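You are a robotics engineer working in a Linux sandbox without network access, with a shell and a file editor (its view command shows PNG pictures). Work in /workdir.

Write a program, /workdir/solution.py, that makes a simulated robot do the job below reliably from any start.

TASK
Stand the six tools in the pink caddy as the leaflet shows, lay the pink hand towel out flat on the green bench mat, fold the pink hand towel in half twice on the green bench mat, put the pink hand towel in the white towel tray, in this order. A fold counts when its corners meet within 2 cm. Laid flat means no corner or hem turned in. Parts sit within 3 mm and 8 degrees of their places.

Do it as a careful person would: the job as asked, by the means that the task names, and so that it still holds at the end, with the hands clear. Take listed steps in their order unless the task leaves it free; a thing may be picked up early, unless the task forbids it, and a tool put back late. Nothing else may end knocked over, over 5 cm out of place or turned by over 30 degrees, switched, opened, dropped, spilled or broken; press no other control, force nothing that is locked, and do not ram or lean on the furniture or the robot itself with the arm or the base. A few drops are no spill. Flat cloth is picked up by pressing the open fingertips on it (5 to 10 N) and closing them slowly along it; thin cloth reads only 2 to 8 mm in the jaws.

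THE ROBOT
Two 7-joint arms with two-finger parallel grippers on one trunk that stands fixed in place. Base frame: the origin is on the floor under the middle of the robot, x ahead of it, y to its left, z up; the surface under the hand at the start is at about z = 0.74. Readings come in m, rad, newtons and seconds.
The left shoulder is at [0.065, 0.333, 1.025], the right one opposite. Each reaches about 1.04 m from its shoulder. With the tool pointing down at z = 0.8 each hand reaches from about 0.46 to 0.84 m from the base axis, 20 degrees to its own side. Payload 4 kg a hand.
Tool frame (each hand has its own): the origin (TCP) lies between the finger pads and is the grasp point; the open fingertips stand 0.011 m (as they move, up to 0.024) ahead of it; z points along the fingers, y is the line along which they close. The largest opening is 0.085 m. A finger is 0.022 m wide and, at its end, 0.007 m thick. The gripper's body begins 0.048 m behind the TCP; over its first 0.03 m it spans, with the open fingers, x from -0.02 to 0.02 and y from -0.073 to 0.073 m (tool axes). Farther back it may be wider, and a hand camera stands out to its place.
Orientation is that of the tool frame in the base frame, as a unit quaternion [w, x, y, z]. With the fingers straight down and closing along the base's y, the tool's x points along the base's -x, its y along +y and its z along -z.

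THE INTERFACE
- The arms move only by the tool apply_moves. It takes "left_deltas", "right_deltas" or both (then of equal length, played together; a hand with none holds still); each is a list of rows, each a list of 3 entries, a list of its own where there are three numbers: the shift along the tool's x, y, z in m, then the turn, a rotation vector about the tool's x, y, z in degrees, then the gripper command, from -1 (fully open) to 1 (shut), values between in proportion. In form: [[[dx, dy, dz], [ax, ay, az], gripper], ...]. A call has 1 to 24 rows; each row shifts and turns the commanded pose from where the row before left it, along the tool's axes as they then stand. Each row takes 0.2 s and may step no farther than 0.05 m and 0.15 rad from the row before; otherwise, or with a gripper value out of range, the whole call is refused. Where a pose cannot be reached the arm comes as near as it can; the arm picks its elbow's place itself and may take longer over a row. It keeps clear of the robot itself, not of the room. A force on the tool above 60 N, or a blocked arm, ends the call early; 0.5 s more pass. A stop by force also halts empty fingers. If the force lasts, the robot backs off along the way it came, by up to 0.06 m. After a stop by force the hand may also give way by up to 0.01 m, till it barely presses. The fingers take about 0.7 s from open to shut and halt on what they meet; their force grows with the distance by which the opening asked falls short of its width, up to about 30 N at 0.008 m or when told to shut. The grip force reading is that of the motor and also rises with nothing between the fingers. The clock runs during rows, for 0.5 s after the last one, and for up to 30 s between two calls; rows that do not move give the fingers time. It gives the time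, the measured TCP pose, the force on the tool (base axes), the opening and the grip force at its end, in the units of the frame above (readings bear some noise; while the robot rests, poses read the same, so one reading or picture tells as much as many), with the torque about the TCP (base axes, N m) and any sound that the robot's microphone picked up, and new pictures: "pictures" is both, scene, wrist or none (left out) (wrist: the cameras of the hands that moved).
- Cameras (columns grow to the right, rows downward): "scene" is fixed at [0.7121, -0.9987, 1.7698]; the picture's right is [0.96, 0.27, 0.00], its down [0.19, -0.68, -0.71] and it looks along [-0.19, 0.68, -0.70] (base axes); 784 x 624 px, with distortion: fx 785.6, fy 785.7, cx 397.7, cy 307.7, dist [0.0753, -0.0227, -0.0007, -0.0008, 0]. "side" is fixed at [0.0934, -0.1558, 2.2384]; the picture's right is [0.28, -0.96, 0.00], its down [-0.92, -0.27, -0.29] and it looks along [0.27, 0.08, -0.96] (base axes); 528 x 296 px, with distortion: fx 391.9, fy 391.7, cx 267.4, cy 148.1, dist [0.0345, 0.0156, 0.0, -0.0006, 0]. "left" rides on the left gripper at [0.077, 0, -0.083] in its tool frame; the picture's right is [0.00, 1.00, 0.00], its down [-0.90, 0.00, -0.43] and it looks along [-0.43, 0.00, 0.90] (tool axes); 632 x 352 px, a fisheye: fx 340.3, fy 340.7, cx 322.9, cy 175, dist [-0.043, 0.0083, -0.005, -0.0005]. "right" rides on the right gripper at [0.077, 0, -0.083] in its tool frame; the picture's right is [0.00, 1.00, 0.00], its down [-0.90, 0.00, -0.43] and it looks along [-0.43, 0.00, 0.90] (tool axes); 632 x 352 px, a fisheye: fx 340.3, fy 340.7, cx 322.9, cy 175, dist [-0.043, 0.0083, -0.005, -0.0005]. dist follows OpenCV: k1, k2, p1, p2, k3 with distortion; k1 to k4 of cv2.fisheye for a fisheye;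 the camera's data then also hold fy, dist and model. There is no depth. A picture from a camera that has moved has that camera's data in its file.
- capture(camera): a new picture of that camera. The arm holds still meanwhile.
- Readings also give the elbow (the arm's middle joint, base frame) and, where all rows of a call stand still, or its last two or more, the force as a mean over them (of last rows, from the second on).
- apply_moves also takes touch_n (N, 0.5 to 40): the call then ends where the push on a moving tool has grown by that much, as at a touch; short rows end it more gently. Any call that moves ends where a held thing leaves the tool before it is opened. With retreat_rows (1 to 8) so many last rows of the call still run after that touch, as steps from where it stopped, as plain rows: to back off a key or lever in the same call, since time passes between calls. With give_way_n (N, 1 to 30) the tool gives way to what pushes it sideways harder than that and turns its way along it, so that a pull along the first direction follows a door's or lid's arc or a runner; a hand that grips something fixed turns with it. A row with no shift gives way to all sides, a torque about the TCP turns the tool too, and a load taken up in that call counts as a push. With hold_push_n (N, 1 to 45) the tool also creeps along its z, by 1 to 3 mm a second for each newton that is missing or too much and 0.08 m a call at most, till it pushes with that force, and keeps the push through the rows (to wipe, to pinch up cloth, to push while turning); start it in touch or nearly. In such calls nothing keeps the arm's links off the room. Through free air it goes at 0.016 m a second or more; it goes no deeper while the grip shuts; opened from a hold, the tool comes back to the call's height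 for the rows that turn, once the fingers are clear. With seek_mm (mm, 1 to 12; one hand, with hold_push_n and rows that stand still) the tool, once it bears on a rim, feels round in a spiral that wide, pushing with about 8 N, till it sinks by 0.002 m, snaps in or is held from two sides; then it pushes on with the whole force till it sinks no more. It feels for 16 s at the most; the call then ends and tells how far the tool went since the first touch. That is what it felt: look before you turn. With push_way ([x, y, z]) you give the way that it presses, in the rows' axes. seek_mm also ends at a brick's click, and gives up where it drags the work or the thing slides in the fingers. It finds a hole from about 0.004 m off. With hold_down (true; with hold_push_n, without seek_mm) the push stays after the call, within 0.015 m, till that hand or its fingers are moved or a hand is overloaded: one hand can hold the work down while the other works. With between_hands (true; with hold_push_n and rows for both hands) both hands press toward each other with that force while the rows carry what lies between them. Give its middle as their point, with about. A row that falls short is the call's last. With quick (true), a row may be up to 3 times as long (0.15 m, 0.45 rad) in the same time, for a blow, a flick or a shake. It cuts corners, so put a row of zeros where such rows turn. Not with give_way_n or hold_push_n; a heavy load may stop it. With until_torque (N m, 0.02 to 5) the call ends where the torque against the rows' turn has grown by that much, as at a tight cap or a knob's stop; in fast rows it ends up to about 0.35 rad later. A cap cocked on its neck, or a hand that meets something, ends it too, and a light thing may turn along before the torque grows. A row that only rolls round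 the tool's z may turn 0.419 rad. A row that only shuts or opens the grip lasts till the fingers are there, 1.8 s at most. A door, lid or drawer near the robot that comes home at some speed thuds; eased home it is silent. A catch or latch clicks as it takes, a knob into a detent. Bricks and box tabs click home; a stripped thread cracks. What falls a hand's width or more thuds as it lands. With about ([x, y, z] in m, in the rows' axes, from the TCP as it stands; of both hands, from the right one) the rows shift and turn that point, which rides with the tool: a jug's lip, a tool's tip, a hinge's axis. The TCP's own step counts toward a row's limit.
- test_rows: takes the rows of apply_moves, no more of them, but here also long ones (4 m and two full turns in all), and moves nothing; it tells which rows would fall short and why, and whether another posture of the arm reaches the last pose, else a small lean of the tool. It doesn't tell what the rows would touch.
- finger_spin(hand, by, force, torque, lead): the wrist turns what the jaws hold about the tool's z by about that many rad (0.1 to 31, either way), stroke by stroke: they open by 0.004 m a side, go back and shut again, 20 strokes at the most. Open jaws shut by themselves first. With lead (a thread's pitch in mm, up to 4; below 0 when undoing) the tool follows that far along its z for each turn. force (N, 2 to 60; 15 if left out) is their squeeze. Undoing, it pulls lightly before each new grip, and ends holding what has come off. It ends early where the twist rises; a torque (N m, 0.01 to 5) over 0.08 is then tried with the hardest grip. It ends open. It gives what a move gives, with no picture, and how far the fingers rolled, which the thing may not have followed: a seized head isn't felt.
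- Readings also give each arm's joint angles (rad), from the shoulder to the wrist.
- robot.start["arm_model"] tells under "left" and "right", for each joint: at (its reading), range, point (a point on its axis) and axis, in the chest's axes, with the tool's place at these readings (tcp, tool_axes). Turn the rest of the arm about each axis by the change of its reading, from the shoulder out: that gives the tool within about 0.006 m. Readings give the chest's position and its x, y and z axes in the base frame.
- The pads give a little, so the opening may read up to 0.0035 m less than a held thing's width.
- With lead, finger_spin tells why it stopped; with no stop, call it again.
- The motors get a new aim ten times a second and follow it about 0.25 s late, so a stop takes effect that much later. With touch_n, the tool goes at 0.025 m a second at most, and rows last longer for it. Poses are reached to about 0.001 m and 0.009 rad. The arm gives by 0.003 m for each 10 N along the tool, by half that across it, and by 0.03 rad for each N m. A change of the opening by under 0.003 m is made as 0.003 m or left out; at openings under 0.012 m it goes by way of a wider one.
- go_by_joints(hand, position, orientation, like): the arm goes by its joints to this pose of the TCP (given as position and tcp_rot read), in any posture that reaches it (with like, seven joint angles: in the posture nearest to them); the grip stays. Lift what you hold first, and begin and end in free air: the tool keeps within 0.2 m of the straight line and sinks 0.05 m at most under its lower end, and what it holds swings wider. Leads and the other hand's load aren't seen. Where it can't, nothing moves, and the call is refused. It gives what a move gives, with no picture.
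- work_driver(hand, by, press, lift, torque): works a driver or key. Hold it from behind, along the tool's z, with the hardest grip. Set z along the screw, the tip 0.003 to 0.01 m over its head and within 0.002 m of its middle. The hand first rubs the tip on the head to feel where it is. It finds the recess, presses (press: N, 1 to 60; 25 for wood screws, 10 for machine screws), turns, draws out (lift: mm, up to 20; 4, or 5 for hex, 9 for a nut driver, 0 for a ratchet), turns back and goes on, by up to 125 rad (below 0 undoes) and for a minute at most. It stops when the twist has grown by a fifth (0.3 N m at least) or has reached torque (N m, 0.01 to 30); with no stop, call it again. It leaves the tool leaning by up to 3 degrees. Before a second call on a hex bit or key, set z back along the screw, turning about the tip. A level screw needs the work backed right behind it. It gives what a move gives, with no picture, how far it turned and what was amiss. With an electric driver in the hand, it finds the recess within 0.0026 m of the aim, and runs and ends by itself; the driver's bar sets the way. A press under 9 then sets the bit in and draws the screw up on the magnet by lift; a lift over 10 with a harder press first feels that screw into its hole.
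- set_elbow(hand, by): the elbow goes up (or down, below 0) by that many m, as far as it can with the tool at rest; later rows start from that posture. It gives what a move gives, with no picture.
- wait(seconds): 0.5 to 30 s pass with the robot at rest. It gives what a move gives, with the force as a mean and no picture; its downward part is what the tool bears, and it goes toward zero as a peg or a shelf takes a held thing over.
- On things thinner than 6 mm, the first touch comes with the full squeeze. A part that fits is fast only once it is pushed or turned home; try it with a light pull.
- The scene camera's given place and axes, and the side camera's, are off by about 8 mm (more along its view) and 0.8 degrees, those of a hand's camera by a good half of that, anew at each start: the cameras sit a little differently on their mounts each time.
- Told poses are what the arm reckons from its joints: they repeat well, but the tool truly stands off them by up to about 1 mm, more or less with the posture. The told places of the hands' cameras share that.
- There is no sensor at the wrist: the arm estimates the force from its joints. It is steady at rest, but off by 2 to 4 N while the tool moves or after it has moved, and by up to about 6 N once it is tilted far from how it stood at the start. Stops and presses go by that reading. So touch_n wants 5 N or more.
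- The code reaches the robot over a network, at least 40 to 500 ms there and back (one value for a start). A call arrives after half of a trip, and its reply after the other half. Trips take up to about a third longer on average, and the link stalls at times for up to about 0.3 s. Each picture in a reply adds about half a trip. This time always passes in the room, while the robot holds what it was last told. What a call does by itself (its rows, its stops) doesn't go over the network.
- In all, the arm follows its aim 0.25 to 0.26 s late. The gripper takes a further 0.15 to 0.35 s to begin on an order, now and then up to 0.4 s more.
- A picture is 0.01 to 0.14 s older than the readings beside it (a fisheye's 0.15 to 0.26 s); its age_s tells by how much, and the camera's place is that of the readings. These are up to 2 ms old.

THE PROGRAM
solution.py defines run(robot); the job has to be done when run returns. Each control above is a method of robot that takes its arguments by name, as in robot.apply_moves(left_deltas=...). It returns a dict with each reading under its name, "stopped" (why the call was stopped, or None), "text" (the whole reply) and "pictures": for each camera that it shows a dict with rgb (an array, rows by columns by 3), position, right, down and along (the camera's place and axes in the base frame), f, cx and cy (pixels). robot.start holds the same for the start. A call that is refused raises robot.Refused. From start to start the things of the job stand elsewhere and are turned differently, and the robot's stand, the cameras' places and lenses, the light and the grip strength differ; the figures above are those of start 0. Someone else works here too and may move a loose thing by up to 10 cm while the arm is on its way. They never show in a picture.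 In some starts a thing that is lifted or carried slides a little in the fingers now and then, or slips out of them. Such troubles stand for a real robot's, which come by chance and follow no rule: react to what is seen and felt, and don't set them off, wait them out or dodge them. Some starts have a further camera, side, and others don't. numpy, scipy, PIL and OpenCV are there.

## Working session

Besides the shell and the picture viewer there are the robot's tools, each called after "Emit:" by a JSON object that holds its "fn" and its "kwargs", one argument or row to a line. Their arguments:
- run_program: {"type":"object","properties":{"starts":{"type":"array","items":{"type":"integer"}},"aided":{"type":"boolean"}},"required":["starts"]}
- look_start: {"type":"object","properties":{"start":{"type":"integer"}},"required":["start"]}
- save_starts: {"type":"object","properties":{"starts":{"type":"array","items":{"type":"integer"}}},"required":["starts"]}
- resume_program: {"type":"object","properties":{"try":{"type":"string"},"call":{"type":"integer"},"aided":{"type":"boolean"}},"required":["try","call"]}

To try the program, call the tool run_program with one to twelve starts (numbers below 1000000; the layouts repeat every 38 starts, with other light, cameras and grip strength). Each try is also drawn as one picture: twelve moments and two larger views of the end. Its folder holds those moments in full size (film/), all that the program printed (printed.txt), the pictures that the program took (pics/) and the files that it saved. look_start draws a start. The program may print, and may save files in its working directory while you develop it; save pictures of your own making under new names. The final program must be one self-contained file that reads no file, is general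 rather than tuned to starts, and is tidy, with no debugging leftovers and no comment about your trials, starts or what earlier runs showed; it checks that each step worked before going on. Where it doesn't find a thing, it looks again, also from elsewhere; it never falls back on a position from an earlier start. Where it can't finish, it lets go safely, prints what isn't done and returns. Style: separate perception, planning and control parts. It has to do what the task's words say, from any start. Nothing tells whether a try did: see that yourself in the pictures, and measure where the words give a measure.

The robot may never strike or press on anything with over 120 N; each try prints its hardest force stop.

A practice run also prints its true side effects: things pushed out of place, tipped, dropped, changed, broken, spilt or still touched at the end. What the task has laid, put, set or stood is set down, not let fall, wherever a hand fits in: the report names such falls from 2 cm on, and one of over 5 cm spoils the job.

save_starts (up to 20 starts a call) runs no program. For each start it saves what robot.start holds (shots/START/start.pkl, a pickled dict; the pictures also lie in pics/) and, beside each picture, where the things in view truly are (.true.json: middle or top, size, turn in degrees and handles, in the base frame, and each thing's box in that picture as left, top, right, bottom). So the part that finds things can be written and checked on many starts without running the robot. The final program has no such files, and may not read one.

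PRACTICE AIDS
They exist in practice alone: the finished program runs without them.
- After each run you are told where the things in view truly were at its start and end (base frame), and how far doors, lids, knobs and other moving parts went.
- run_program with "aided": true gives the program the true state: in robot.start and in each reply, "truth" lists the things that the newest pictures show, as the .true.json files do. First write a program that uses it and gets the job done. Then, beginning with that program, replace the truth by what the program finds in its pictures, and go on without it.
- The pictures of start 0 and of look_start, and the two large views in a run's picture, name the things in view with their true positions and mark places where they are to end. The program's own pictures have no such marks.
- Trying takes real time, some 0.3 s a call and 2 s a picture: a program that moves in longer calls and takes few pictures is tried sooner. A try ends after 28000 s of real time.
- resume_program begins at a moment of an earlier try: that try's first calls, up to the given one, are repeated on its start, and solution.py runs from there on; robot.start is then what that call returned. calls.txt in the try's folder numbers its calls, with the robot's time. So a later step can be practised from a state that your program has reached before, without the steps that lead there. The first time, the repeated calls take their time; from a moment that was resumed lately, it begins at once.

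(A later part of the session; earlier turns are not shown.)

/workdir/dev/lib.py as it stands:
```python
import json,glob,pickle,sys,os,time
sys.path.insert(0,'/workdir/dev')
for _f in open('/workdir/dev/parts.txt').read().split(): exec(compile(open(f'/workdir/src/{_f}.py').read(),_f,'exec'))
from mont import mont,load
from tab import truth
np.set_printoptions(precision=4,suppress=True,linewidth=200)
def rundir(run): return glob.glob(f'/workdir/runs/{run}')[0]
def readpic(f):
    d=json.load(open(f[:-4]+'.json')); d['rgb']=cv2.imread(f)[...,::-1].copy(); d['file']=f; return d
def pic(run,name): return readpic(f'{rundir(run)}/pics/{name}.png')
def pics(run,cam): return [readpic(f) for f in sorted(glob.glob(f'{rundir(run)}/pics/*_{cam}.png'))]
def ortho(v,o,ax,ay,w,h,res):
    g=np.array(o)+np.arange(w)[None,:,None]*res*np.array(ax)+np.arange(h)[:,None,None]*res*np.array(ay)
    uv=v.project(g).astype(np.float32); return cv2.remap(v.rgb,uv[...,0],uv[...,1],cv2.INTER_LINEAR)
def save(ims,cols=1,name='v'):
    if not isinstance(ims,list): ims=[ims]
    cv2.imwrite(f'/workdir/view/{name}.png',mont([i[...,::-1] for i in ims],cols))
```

```bash
cd /workdir; cat src/c_cam.py src/c_fit.py src/c_find.py
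```

```text
# ======================================================================================
# Perception
# ======================================================================================


def grey_of(rgb, known=None):
    """The logarithm of the colour that the grey bench top has in a picture.

    With the grey that the same camera showed before, only the brightness is found anew.
    """
    pixels = np.log(cv2.blur(rgb, (5, 5))[::4, ::4].reshape(-1, 3) + 6.0)
    pixels = pixels[pixels.mean(axis=1) > 4.2]
    grey = np.full(3, 5.1) if known is None else known
    for width in (0.25, 0.1, 0.05) if known is None else (0.06,):
        plain = pixels[np.ptp(pixels - grey, axis=1) < width]
        if len(plain) > 600:
            cast = np.median(plain - plain.mean(axis=1, keepdims=True), axis=0) if known is None else grey
            grey = cast - cast.mean() + np.median(plain.mean(axis=1))
    return grey


def ramp(value, low, high, soft):
    return np.clip((value - low) / soft + 0.5, 0, 1) * np.clip((high - value) / soft + 0.5, 0, 1)


def colour_match(tones, colour):
    """How well (0 to 1) the tones, as View.tones gives them, fit a named colour."""
    (hue, saturation, light), (hues, saturations, lights) = tones, COLOURS[colour]
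    match = ramp(light, *lights, 0.06) * ramp(saturation, *saturations, 0.03)
    if hues:
        half = (hues[1] - hues[0]) / 2
        match = match * ramp(wrap(hue - hues[0] - half), -half, half, 3.0)
    return match.astype(np.float32)


def sample(image, pixels):
    """Bilinear lookup at any array of pixel positions; 0 outside the picture."""
    flat = np.asarray(pixels, np.float32).reshape(-1, 2)
    grid = np.resize(flat, (len(flat) // 1024 + 1, 1024, 2))
    values = cv2.remap(image, grid, None, cv2.INTER_LINEAR).reshape((-1,) + image.shape[2:])
    return values[:len(flat)].reshape(np.shape(pixels)[:-1] + image.shape[2:])


class View:
    """One picture with its camera model."""

    def __init__(self, picture, mount_error=None, known_grey=None):
        self.rgb = np.ascontiguousarray(picture["rgb"], np.uint8)
        self.image = cv2.GaussianBlur(self.rgb.astype(np.float32), (0, 0), 0.7)
        self.grey = grey_of(self.rgb, known_grey)
        self.image_tones = self.tones(self.image)
        self.usable = np.ones(self.rgb.shape[:2], np.float32)
        self.matches = {}
        u, _, v = np.linalg.svd(np.array([picture["right"], picture["down"], picture["along"]], float).T)
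        self.told = Pose(picture["position"], u @ v)
        self.pose = self.told if mount_error is None else self.told.nudged(mount_error)
        self.focal = np.array([picture["f"], picture.get("fy", picture["f"])], float)
        self.centre = np.array([picture["cx"], picture["cy"]], float)
        self.dist = np.array(picture.get("dist", np.zeros(5)), float)
        self.fisheye = picture.get("model") == "fisheye"

    def tones(self, colours):
        """Hue (degrees), saturation and lightness, with the camera's colour cast taken out."""
        red, green, blue = np.moveaxis((colours + 6.0) * np.exp(-self.grey).astype(np.float32), -1, 0)
        light = np.maximum(np.maximum(red, green), blue)
        hue = np.degrees(np.arctan2(math.sqrt(3) * (green - blue), 2 * red - green - blue))
        return hue, (light - np.minimum(np.minimum(red, green), blue)) / (light + 0.03), light

    def match(self, colour):
        if colour not in self.matches:
            self.matches[colour] = colour_match(self.image_tones, colour) * self.usable
        return self.matches[colour]

    def blank_out(self, solids, pose, border):
        """Marks what these solids cover, and so many pixels around, as not to be used."""
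        for solid in solids:
            hull = cv2.convexHull(np.round(self.project(pose.to_world(solid.corners))).astype(np.int32))
            cv2.fillConvexPoly(self.usable, hull, 0.0)
            cv2.polylines(self.usable, [hull], True, 0.0, 2 * border)
        self.matches = {}

    def project(self, points, pose=None):
        X, k = (pose or self.pose).to_local(points), self.dist
        if self.fisheye:
            r = np.hypot(X[..., 0], X[..., 1]) + 1e-12
            t = np.minimum(np.arctan2(r, X[..., 2]), 1.5)
            t2 = t * t
            xy = X[..., :2] * (t * (1 + t2 * (k[0] + t2 * (k[1] + t2 * (k[2] + t2 * k[3])))) / r)[..., None]
        else:
            x, y = np.moveaxis(np.clip(X[..., :2] / np.maximum(X[..., 2:], 1e-3), -1.5, 1.5), -1, 0)
            r2 = x * x + y * y
            gain = 1 + r2 * (k[0] + r2 * (k[1] + r2 * k[4]))
            xy = np.stack([x * gain + 2 * k[2] * x * y + k[3] * (r2 + 2 * x * x),
                           y * gain + 2 * k[3] * x * y + k[2] * (r2 + 2 * y * y)], axis=-1)
        return xy * self.focal + self.centre

    def shows(self, colour, points):
        return sample(self.match(colour), self.project(points))

    def covers(self, points):
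        return sample(self.usable, self.project(points))


# ---------------------------------------------------------------- fitting models to edges


@dataclass
class Sighting:
    """One thing in one view: where it is thought to be, and what may stand before it."""
    view: View
    shape: Shape
    pose: Pose
    others: dict = field(default_factory=dict)
    camera: Pose = None


def in_sight(points, eye, things, swell=0.0):
    """Which of the points are hidden by none of the things (shapes with their poses)."""
    shown = np.ones(len(points), bool)
    for shape, pose in things.items():
        shown &= ~shape.hides(pose.to_local(eye), pose.to_local(points), swell)
    return shown


def expected_edges(sighting):
    """The visible edges of a thing: points, directions, colour, a point on their inner side, and kind."""
    shape, pose, camera = sighting.shape, sighting.pose, sighting.camera or sighting.view.pose
    eye = pose.to_local(camera.p)
    edges = []
    lines = [(solid, solid.outline(eye, shape.spacing), "outline") for solid in shape.solids]
    if getattr(shape, "creased", None):
        lines.append((shape.creased, shape.creased.creases(eye, shape.spacing / 2), "crease"))
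    for solid, (points, along), kind in lines:
        shown = in_sight(pose.to_world(points), camera.p, sighting.others, 0.0005)
        for other in shape.solids:
            if other is not solid:
                shown &= ~other.hides(eye, points, -0.0004)
        edges.append((points[shown], along[shown], solid.colour, solid.centre, kind))
    for rim in shape.holes:
        points, along = points_along(rim, np.roll(rim, -1, axis=0), 0.002)
        shown = in_sight(pose.to_world(points), camera.p, sighting.others, 0.0015)
        edges.append((points[shown], along[shown], shape.solids[0].colour, rim.mean(axis=0), "hole"))
    return [edge for edge in edges if len(edge[0])]


def measure_edges(sighting, reach):
    """Seeks each expected edge point across its edge, up to reach pixels away.

    Gives the points in the thing's frame, their normals in the picture, where along these each
    was found, and how clearly (0 to 1).
    """
    view, pose = sighting.view, sighting.pose
    steps = np.arange(-reach - 2.5, reach + 2.51, 0.5)
    found = [(np.zeros((0, 3)), np.zeros((0, 2)), np.zeros(0), np.zeros(0))]
    for points, along, colour, middle, kind in expected_edges(sighting):
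        pixels = view.project(pose.to_world(points), sighting.camera)
        tangent = unit(view.project(pose.to_world(points + 1e-4 * along), sighting.camera) - pixels)
        normal = tangent[:, ::-1] * [1, -1]
        inward = view.project(pose.to_world(points + 0.01 * (middle - points)), sighting.camera) - pixels
        normal *= np.where(((normal * inward).sum(axis=1) > 0) == (kind == "hole"), 1, -1)[:, None]
        keep = np.min([sample(view.usable, pixels + t * normal) for t in (-3, 3)], axis=0) > 0.99
        if not keep.any():
            continue
        points, pixels, tangent, normal = points[keep], pixels[keep], tangent[keep], normal[keep]
        line = pixels[:, None] + steps[:, None] * normal[:, None]
        profile = np.mean([sample(view.image, line + t * tangent[:, None]) for t in (-1, 0, 1)], axis=0)
        change = profile[:, 6:-4] - profile[:, 4:-6]
        level = profile[:, :-10].mean(axis=-1) + profile[:, 10:].mean(axis=-1) + 30
        match = colour_match(view.tones(profile), colour)
        if kind == "hole":
            slope, gate = np.maximum(-change.mean(axis=-1), 0), match[:, :-10]
        elif kind == "crease":
            slope, gate = np.linalg.norm(change, axis=-1), match[:, :-10] * match[:, 10:]
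        else:
            slope, gate = np.linalg.norm(change, axis=-1), match[:, :-10] * (1 - match[:, 10:])
        peak = slope >= ndimage.maximum_filter1d(slope, 3, axis=1, mode="constant", cval=np.inf)
        clarity = np.minimum(slope / level / 0.02, 4.0) * gate * peak
        best = np.argmax(clarity * np.exp(-0.5 * (steps[5:-5] / reach) ** 2), axis=1).clip(1, slope.shape[1] - 2)
        rows = np.arange(len(best))
        before, top, after = (slope[rows, best + k] for k in (-1, 0, 1))
        offset = steps[5:-5][best] + 0.25 * np.clip((after - before) / (2 * top - before - after + 1e-6), -1, 1)
        found.append((points, normal, (pixels * normal).sum(axis=1) + offset, np.minimum(clarity[rows, best], 1.0)))
    return [np.concatenate(column) for column in zip(*found)]


@dataclass
class Fit:
    """The unknowns that were found, and how many edge points were expected and were met."""
    values: np.ndarray
    expected: int
    met: int

    @property
    def share(self):
        return self.met / max(self.expected, 1)


def fit_edges(sightings_for, leeway, reaches=(8, 5, 3, 2)):
    """Finds the unknowns (zero give or take leeway) that lay the expected edges on the seen ones."""
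    leeway = np.array(leeway, float)
    x = np.zeros(len(leeway))
    for reach in reaches:
        measured = [measure_edges(sighting, reach) for sighting in sightings_for(x * leeway)]
        clarity = np.concatenate([m[3] for m in measured])

        def misfit(x):
            return np.concatenate([(s.view.project(s.pose.to_world(points), s.camera) * normal).sum(axis=1) - place
                                   for s, (points, normal, place, _) in zip(sightings_for(x * leeway), measured)])

        error = misfit(x)
        J = np.array([(misfit(x + 1e-3 * e) - error) / 1e-3 for e in np.eye(len(x))]).T
        step = np.zeros(len(x))
        for scale in np.geomspace(reach, max(0.5, reach / 5), 6):
            weight = clarity / (1 + ((error + J @ step) / scale) ** 2) ** 2
            step = -np.linalg.solve(J.T @ (J * weight[:, None]) + np.eye(len(x)), J.T @ (weight * error) + x)
        x = x + step
    return Fit(x * leeway, len(error), int(((np.abs(error + J @ step) < 1.2) & (clarity > 0.3)).sum()))


def slid(pose, values):
    """The pose after a shift (x, y) and a turn in the bench's plane."""
    return Pose(pose.p + [values[0], values[1], 0], rot("z", math.degrees(values[2])) @ pose.R)


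def without(things, *shapes):
    return {shape: pose for shape, pose in things.items() if shape not in shapes and shape is not MAT}


def track(shape, pose, views, things, reaches=(8, 5, 3, 2), leeway=(0.004, 0.004, 0.1)):
    """Refines the pose of a thing on the bench. Gives the pose and the fit."""
    others = without(things, shape)
    if isinstance(shape, Tool) and shape.symmetry == ROUND and pose.R[2, 2] > 0.9:
        leeway = (leeway[0], leeway[1], 1e-4)
    fit = fit_edges(lambda x: [Sighting(view, shape, slid(pose, x), others) for view in views], leeway, reaches)
    return slid(pose, fit.values), fit


def calibrate(views, things, loose, reaches=(14, 10, 7, 5, 3, 2, 2)):
    """Finds how a camera sits off its told place, from the edges of caddy and mat.

    The poses of the loose things are found along with it. Gives the error, these poses and the fit.
    """
    def poses(x):
        return {shape: slid(things[shape], x[6 + 3 * k:]) for k, shape in enumerate(loose)}

    def sightings(x):
        placed = {**things, **poses(x)}
        return [Sighting(view, shape, placed[shape], without(things, shape), view.told.nudged(x[:6]))
                for view in views for shape in (CADDY, MAT)]

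    fit = fit_edges(sightings, [0.005] * 3 + [0.01] * 3 + [value for shape in loose for value in (0.01, 0.01, 1e-4 if shape is MAT else 0.03)], reaches)
    return fit.values[:6], poses(fit.values), fit


# ---------------------------------------------------------------- finding things


class Chart:
    """A grid over a part of the bench; rows run along x, columns along y."""

    def __init__(self, low, high, cell):
        self.low, self.cell = np.array(low[:2], float), cell
        self.xy = np.moveaxis(np.mgrid[low[0]:high[0]:cell, low[1]:high[1]:cell], 0, -1)

    def index(self, xy):
        """Column and row of places on the bench."""
        return ((np.asarray(xy)[..., :2] - self.low) / self.cell)[..., ::-1]

    def place(self, index):
        return self.low + np.asarray(index, float)[..., ::-1] * self.cell

    def shows(self, views, colours, z):
        points = at_height(self.xy, z)
        return np.max([view.shows(colour, points) for view in views for colour in colours], axis=0)


def bench_chart(mat, cell):
    return Chart(mat.p[:2] + [BENCH_FRONT - 0.02, -0.75], mat.p[:2] + [0.26, 0.63], cell)


def off_footprint(shape, pose, xy):
    """How far places on the bench lie outside an upright thing's footprint; below 0 inside."""
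    solid = shape.solids[0]
    return (pose.to_local(at_height(xy, 0.0))[..., :2] @ solid.normals[:-2, :2].T - solid.offsets[:-2]).max(axis=-1)


def best_stamp(shape, evidence, chart, yaws, band, ring):
    """Where the footprint has most evidence in a band inside its rim and least in a ring outside.

    Gives the pose and the difference of the two means.
    """
    count = math.ceil((np.linalg.norm(shape.footprint, axis=1).max() + ring) / chart.cell)
    stamp = np.moveaxis(np.mgrid[-count:count + 1, -count:count + 1], 0, -1) * chart.cell
    best = (None, -np.inf)
    for yaw in yaws:
        depth = off_footprint(shape, upright((0, 0), 0, yaw), stamp)
        inside, outside = ramp(depth, -band, 0, chart.cell), ramp(depth, 0, ring, chart.cell)
        kernel = (inside / inside.sum() - outside / outside.sum()).astype(np.float32)
        score = cv2.filter2D(evidence.astype(np.float32), -1, kernel, borderType=cv2.BORDER_CONSTANT)
        cell = np.unravel_index(score.argmax(), score.shape)
        if score[cell] > best[1]:
            best = (upright(chart.xy[cell], BENCH_Z, yaw), float(score[cell]))
    return best


def find_mat(views):
    chart = Chart((0.0, -0.8), (1.2, 0.8), 0.005)
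    pose, score = best_stamp(MAT, chart.shows(views, ("mat", "towel"), BENCH_Z), chart, [0], 0.06, 0.04)
    return pose if score > 0.2 else None


def find_holder(shape, views, things):
    """The caddy or the board; its holes tell which way round it stands."""
    chart = bench_chart(things[MAT], 0.004)
    evidence = chart.shows(views, [shape.solids[0].colour], BENCH_Z + 0.7 * shape.height)
    pose, score = best_stamp(shape, evidence, chart, range(0, 180, 4), 0.025, 0.02)
    if score < 0.25:
        return None
    fits = [track(shape, pose @ Pose(np.zeros(3), rot("z", turn)), views, things, (12, 8, 5, 3, 2), (0.01, 0.01, 0.1))
            for turn in (0, 180)]
    pose, fit = max(fits, key=lambda found: found[1].met)
    return pose if fit.share > 0.25 else None


def shows_both_ends(view, shape, pose):
    ends = np.outer([-1, 1], [shape.footprint[:, 0].max() + 0.01, 0, 0]) + UP * shape.height
    return view.covers(pose.to_world(ends)).min() > 0.5


def find_tray(view, mat):
    """The tray, by the thin bright line of its rim."""
    chart = bench_chart(mat, 0.0025)
    _, saturation, light = view.image_tones
    ridge = cv2.morphologyEx(np.log(light), cv2.MORPH_TOPHAT, np.ones((7, 7), np.uint8))
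    ridge = np.minimum(ridge / 0.1, 1.0) * (saturation < 0.15) * (light > 0.7) * view.usable
    evidence = sample(ridge.astype(np.float32), view.project(at_height(chart.xy, BENCH_Z + TRAY.height)))
    pose, score = best_stamp(TRAY, evidence, chart, np.arange(-90, 90, 1.5), 0.004, 0.012)
    return pose if score > 0.25 else None


def likeness(tool, feet, axis, views):
    """How well the views show a tool with its foot at each of these places and its top along the axis."""
    score = {solid.colour: np.zeros(len(feet)) for solid in tool.solids}
    count = {solid.colour: np.zeros(len(feet)) for solid in tool.solids}
    for view in views:
        front = view.pose.p - feet - axis * tool.height / 2
        front = unit(front - (front @ axis)[:, None] * axis)
        side = np.cross(axis, front)
        for solid in tool.solids:
            near, far = solid.offsets[:-2].min(), np.linalg.norm(solid.corners[:, :2], axis=1).max() + 0.004
            probes = [(feet + z * axis + near * front, [feet + z * axis + sign * far * side for sign in (-1, 1)], 1)
                      for z in np.arange(solid.z0 + 0.004, solid.z1, 0.008)]
            if solid is tool.solids[-1]:
                top = feet + tool.height * axis
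                probes.append((top, [top - far * front + 0.003 * axis], 3))
            for inside, outside, weight in probes:
                beside = 0 if solid.colour == "white" else np.mean([view.shows(solid.colour, p) for p in outside], axis=0)
                score[solid.colour] += weight * view.shows(solid.colour, inside) * (1 - 0.7 * beside)
                count[solid.colour] += weight * view.covers(inside)
    shares = [score[colour] / (count[colour] + 1) for colour in score]
    return (np.mean(shares, axis=0) + np.min(shares, axis=0)) / 2


def tool_guesses(tool, views, things):
    """Poses worth a closer look: in either socket, standing loose, lying."""
    guesses = [socket(tool, holder, things[holder]) for holder in (BOARD, CADDY) if holder in things]
    xy = bench_chart(things[MAT], 0.003).xy.reshape(-1, 2)
    key = [solid for solid in tool.solids if solid.colour != "white"][-1]
    stances = [[upright((0, 0), BENCH_Z, 0)], [lying(tool, (0, 0), bearing) for bearing in range(0, 360, 12)]]
    for poses in stances:
        spots = at_height(xy, poses[0].to_world(key.centre)[2])
        spots = spots[np.mean([view.shows(key.colour, spots) for view in views], axis=0) > 0.55 - 0.1 * min(len(views), 3)]
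        spots = spots[::len(spots) * len(poses) // 20000 + 1]
        if len(spots):
            feet = [spots - pose.R @ key.centre for pose in poses]
            scores = np.array([likeness(tool, f, pose.R[:, 2], views) for f, pose in zip(feet, poses)])
            k, i = np.unravel_index(scores.argmax(), scores.shape)
            turns = [0] if len(poses) > 1 else range(0, tool.symmetry, ROUND if tool.symmetry == ROUND else tool.symmetry // 8)
            if scores[k, i] > 0.2:
                guesses += [Pose(feet[k][i], poses[k].R @ rot("z", turn)) for turn in turns]
    return guesses


def stands(pose):
    return pose.R[2, 2] > 0.9


def find_tool(tool, views, things):
    """The pose of a tool that the views bear out best, or None."""
    best, most = None, 0.0
    for guess in tool_guesses(tool, views, things):
        in_socket = stands(guess) and guess.p[2] > BENCH_Z + BOARD_FLOOR / 2
        pose, fit = track(tool, guess, views, things, leeway=(0.001, 0.001, 0.01) if in_socket else (0.005, 0.005, 0.2))
        if in_socket:
            possible = np.linalg.norm(pose.p - guess.p) < 0.005
        else:
            possible = not stands(pose) or all(off_footprint(holder, things[holder], pose.p) > 0
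                                               for holder in (BOARD, CADDY) if holder in things)
        colours = likeness(tool, pose.p[None], pose.R[:, 2], views)[0]
        score = colours * fit.share * math.sqrt(fit.met)
        if possible and fit.met >= 20 and fit.share > 0.25 and colours > 0.2 and score > most:
            best, most = pose, score
    return best


def find_held(tool, held, hand, view, tipped):
    """How a tool sits in the hand that gripped it as held; None if the view does not show it there.

    It may have slid along its length, or tipped between the pads. Both are read from the order of
    its colours along its middle line.
    """
    rays = (hand @ held).to_world(np.outer(np.arange(-0.06, tool.height + 0.04, 0.0005), UP))
    rays = rays[view.covers(rays) > 0.5]
    shown = {solid.colour: view.shows(solid.colour, rays) for solid in tool.solids}
    background = 1 - np.max([shown[colour] for colour in shown if colour not in ("white", "glass")], axis=0)
    far = view.pose.p + 3 * (rays - view.pose.p)
    pivot = Pose(held.to_world(UP * (tool.grip_height + 0.012)))

    def agreement(slide, tip):
        pose = pivot @ Pose(np.zeros(3), rot("y", tip)) @ pivot.inverse() @ held @ Pose(-slide * UP)
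        eye, ends = (hand @ pose).to_local(view.pose.p), (hand @ pose).to_local(far)
        match, covered = background.copy(), np.zeros(len(rays), bool)
        for solid in tool.solids:
            hit = solid.hides(eye, ends)
            match[hit], covered = shown[solid.colour][hit], covered | hit
        return match.sum() - (12 if tipped else 100) * (tip != 0) - 100 * abs(slide), match[covered].sum() / (covered.sum() + 1), pose

    _, share, pose = max(itertools.starmap(agreement, itertools.product(np.arange(-0.008, 0.032, 0.001), range(-20, 21))),
                         key=lambda found: found[0])
    return pose if share > 0.4 else None
```

```bash
cd /workdir; cat dev/hooks.py dev/L.py; grep -h "INHAND dusting" runs/*/log.txt | wc -l
```

```text
# ---- development logging
import time as _time
_LOG = open("log.txt", "a"); _T = {}; _t0 = _time.time(); _RIG = []
np.set_printoptions(precision=4, suppress=True, linewidth=200)
def log(*a):
    print(f"{_RIG[0].readings['time'] if _RIG else 0:6.1f} {_time.time()-_t0:5.0f}", *a, file=_LOG, flush=True)
def _note(r):
    for x in r.get("truth") or []: _T[x["name"]] = x
_NAMES = {"caddy": "manicure caddy", "parts board": "left manicure caddy parts board"}
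def _tr(shape):
    x = _T.get(_NAMES.get(shape.name, shape.name))
    return "" if not x or "centre" not in x else f"TRUE {x['centre']} yaw {x.get('yaw')} tilt {x.get('tilt')} z {x.get('foot_top_z')}"
def _ps(P): return "None" if P is None else f"{P.p} yaw {P.yaw:.1f} z {P.R[:,2].round(3)}"
def _wrap(owner, name, after=None, before=None):
    f = owner[name] if isinstance(owner, dict) else getattr(owner, name)
    def g(*a, **k):
        if before: before(*a, **k)
        r = f(*a, **k)
        if after: after(r, *a, **k)
        return r
    if isinstance(owner, dict): owner[name] = g
    else: setattr(owner, name, g)
_N = [0]
def _called(r, rig, control, **k):
    L = rig.readings; _note(L); _N[0] += 1
    hands = [h for h in HANDS if h + "_deltas" in k or k.get("hand") == h]
    n = max([len(v) for kk, v in k.items() if kk.endswith("_deltas")] or [0])
    g = {kk: v for kk, v in k.items() if kk in ("touch_n", "hold_push_n", "seek_mm", "quick")}
    extra = [l[:200] for l in L["text"].split("\n") if l and not l.startswith(("left_", "right_", "time", "chest", "left joints", "right joints", "stops so", "hardest"))]
    log(f"  #{_N[0]} {control[:5]} {n or ''} {g or ''}", *[f"| {h[0]} {L[h+'_position']} e={((rig.pose(h).p-rig.aims[h].p)*1e3).round(1)} {np.degrees(rig.aims[h].turn_to(rig.pose(h))).round(1)} F={L[h+'_contact_force']} w={L[h+'_gripper_width']} gf={L[h+'_finger_force']}" for h in hands], (L["stopped"] or "")[:60], [x for x in extra if not x.startswith("stopped in row")] or "")
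_wrap(Rig, "call", _called)
def _init(r, rig, robot):
    _RIG[:] = [rig]; _note(robot.start); cap = robot.capture
    def capture(**k):
        x = cap(**k); _note(x); _N[0] += 1; log(f"  #{_N[0]} capture", k["camera"]); return x
    try: robot.capture = capture
    except Exception as e: log("no capture hook", e)
_wrap(Rig, "__init__", _init)
G = globals()
_QUIET = [0]
def _loud(name, after):
    def before(*a, **k): _QUIET[0] += 1
    def aft(r, *a, **k): _QUIET[0] -= 1; after(r, *a, **k)
    _wrap(G, name, aft, before)
_loud("find_holder", lambda r, sh, *a: log("find", sh.name, _ps(r), _tr(sh)))
_loud("find_tool", lambda r, sh, *a: log("find", sh.name, _ps(r), _tr(sh)))
_wrap(G, "find_mat", lambda r, *a: log("mat", _ps(r)))
_wrap(G, "find_tray", lambda r, *a: log("tray", _ps(r), _T.get("towel tray")))
_wrap(G, "track", lambda r, sh, *a, **k: _QUIET[0] or log("track", sh.name, r[1].met, "/", r[1].expected, (r[1].values * 1000).round(1), _ps(r[0]), _tr(sh)))
_wrap(G, "calibrate", lambda r, *a, **k: log("calibrate", (r[2].values * 1000).round(1), r[2].met, "/", r[2].expected))
def _held(r, tool, held, hand, view, tipped):
    x = _T.get(tool.name) or {}
    def e(P): return None if P is None or not x else ((np.array(x["centre"]) - (hand @ P).to_world(UP * tool.height / 2)) * 1e3).round(1)
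    log("INHAND", tool.name, "true-nominal", e(held), "true-fit", e(r), "fit tip", r and np.degrees(held.turn_to(r)).round(0), "tilt", x.get("tilt"), "yaw", x and round(wrap(x["yaw"] - (hand @ held).yaw, tool.symmetry), 1))
    _dump("held", tool=tool.name, held=(held.p, held.R), hand=(hand.p, hand.R), view=view.src)
_wrap(G, "find_held", _held)
_wrap(G, "plan_seating", lambda r, a, tool, *_: log("plan", tool.name, r))
_wrap(G, "plan_relay", lambda r, a, tool, pose: log("relay", tool.name, r and (r[0], _ps(r[1]))))
_wrap(G, "plan_route", lambda r, *a: (r is None or r.gap < 0.012) and log("route gap", r and r.gap))
def _sb(self, *a): Exception.__init__(self, *a); log("SETBACK", *a)
Setback.__init__ = _sb

import pickle as _pk
def _viewed(r, rig, camera, picture): r.src = (dict(picture), rig.mount_errors.get(camera), rig.greys.get(camera), rig.width(camera) if camera in HANDS else None, (rig.pose(camera).p, rig.pose(camera).R) if camera in HANDS else None)
_wrap(Rig, "view", _viewed)
def _dump(kind, **k):
    with open(f"d{_N[0]:03d}_{kind}.pkl", "wb") as f: _pk.dump(dict(k, truth=dict(_T)), f)

def _towel(tag=""):
    x = _T.get("pink hand towel") or {}
    c = np.array(x.get("own_corners", np.zeros((4, 3))))
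    d = lambda i, j: int(round(np.linalg.norm(c[i] - c[j]) * 1e3))
    log("TOWEL", tag, (c * 1000).round().astype(int).tolist(), "sides", [d(i, (i + 1) % 4) for i in range(4)], "diag", [d(0, 2), d(1, 3)], "open", x.get("lies_open"), "top", x.get("top_z"))
def _looked(r, job, *a, **k):
    s = r; r = s.outline; _towel("look")
    log("SHEET", (s.corners * 1000).round().astype(int).tolist(), "sides", (s.sides * 1000).round(), "dent %.1f" % (s.dent * 1e3), "blunt", (s.bluntness * 1000).round(), "area %.3f" % (area_of(r) / TOWEL_LENGTH / TOWEL_WIDTH))
    _dump("towel", view=job.view.src, outline=r, things={sh.name: (P.p, P.R) for sh, P in job.things.items()}, place=job.place, ways=list(job.ways))
_wrap(TowelJob, "look", _looked)
def _carry(job, holds, lay, *a, **k):
    fold = isinstance(lay, Turnover)
    log("CARRY", *[f"{h} {H.pose.p} yaw {wrap(H.pose.yaw+180):.0f} cost {H.cost:.1f}" for h, H in holds.items()], "way", lay.way + 180 * isinstance(lay, Stowing), "kind", ("F" if fold else "L") + str(next(iter(holds.values())).pinch.layers))
    _dump("carry", holds={h: (H.pose.p, H.pose.R) for h, H in holds.items()})
_wrap(TowelJob, "carry", None, _carry); _wrap(TowelJob, "turn_over", None, _carry)
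_wrap(TowelJob, "slide", None, lambda job, hand, path: log("CARRY", hand, "way", job.ways[1] + wrap(path[-1].yaw - path[0].yaw), "kind S4"))
def _co(r, view, corner, endward, sideward, inset, z):
    x = _T.get("pink hand towel") or {}; c = np.array(x.get("own_corners", np.zeros((4, 3))))[:, :2]
    near = c[np.linalg.norm(c - corner, axis=1) < 0.045]; M = np.array([endward, sideward])
    log("CORNER", None if r is None else (M @ r * 1e3).round(1), "true", ((near - corner) @ M.T * 1e3).round(1).tolist())
    _dump("corner", view=view.src, args=(corner, endward, sideward, inset, z))
_wrap(G, "corner_offset", _co)
_wrap(G, "calibrate", lambda r, views, things, *a, **k: _dump("calib", views=[v.src for v in views], things={sh.name: (P.p, P.R) for sh, P in things.items()}, error=r[0]))
_wrap(G, "corner_spread", lambda r, *a: log("VERDICT est%.0f" % (r * 1e3)))
_wrap(G, "has_flap", lambda r, *a: r and log("VERDICT flap"))
_wrap(Sheet, "is_folded", lambda r, s, n: r or log("VERDICT notfolded", n))
exec(open('/workdir/dev/lib.py').read())
cal=pickle.load(open('/workdir/dev/cal005.pkl','rb'))
TN={t.name:t for t in TOOLS}
def true_world(T):
    W={}
    for t in TOOLS:
        x=T.get(t.name)
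        if x and not x['tilt']: W[t]=upright(x['centre'],x['foot_top_z'][0],x['yaw'])
    for sh,n in((CADDY,'manicure caddy'),(BOARD,'left manicure caddy parts board')): W[sh]=upright(T[n]['centre'],0.74,T[n]['yaw'])
    W[MAT]=upright(T['green bench mat']['top'],0.74,0); W[TRAY]=upright(T['towel tray']['top'],0.74,T['towel tray']['yaw'])
    return W
def overlay(s,sc=2,im=None,col=(0,255,255)):
    if im is None: im=cv2.resize(s.view.rgb,None,fx=sc,fy=sc,interpolation=cv2.INTER_CUBIC)
    for pts,al,c,mid,h in expected_edges(s):
        for u in s.view.project(s.pose.to_world(pts),s.camera): cv2.circle(im,(int((u[0]+.5)*sc),int((u[1]+.5)*sc)),1 if sc>2 else 0,col,-1)
    return im
def draw(v,W,sc=2):
    im=None
    for sh,P in W.items(): im=overlay(Sighting(v,sh,P,without(W,sh)),sc,im)
    return im

def err(P,Q,per=360):
    if P is None: return 'None'
    return f"({(P.p[0]-Q.p[0])*1e3:.1f},{(P.p[1]-Q.p[1])*1e3:.1f},{(P.p[2]-Q.p[2])*1e3:.0f},{wrap(P.yaw-Q.yaw,per):.1f})"

def mkview(src):
    p,me,g,w,H=src; v=View(p,me,g)
    if H is not None: v.blank_out(gripper(w).solids[:6],Pose(*H),3)
    return v
def helds(pat):
    for f in sorted(glob.glob(f'/workdir/runs/{pat}_held.pkl')):
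        d=pickle.load(open(f,'rb')); d['f']=f.split('/')[-2][:12]+'/'+f.split('/')[-1][:4]; d['tool']=TN[d['tool']]; d['held']=Pose(*d['held']); d['hand']=Pose(*d['hand']); yield d
def mount(run):
    l=[x for x in open(rundir(run)+'/log.txt') if ' calibrate' in x][0]; return np.array([float(t) for t in l.split('[')[1].split(']')[0].split()][:6])*1e-3
def views(run,cam='left'):
    P=pics(run,cam); g=View(P[0]).grey; me=mount(run) if cam=='left' else None
    for p in P[1:]:
        v=View(p,me,g); v.file=p['file']; yield v
def crop(im,uv,half,sc):
    im=cv2.copyMakeBorder(im,half*sc,half*sc,half*sc,half*sc,0); x,y=int(uv[0]*sc),int(uv[1]*sc); return im[y:y+2*half*sc,x:x+2*half*sc]
42
```

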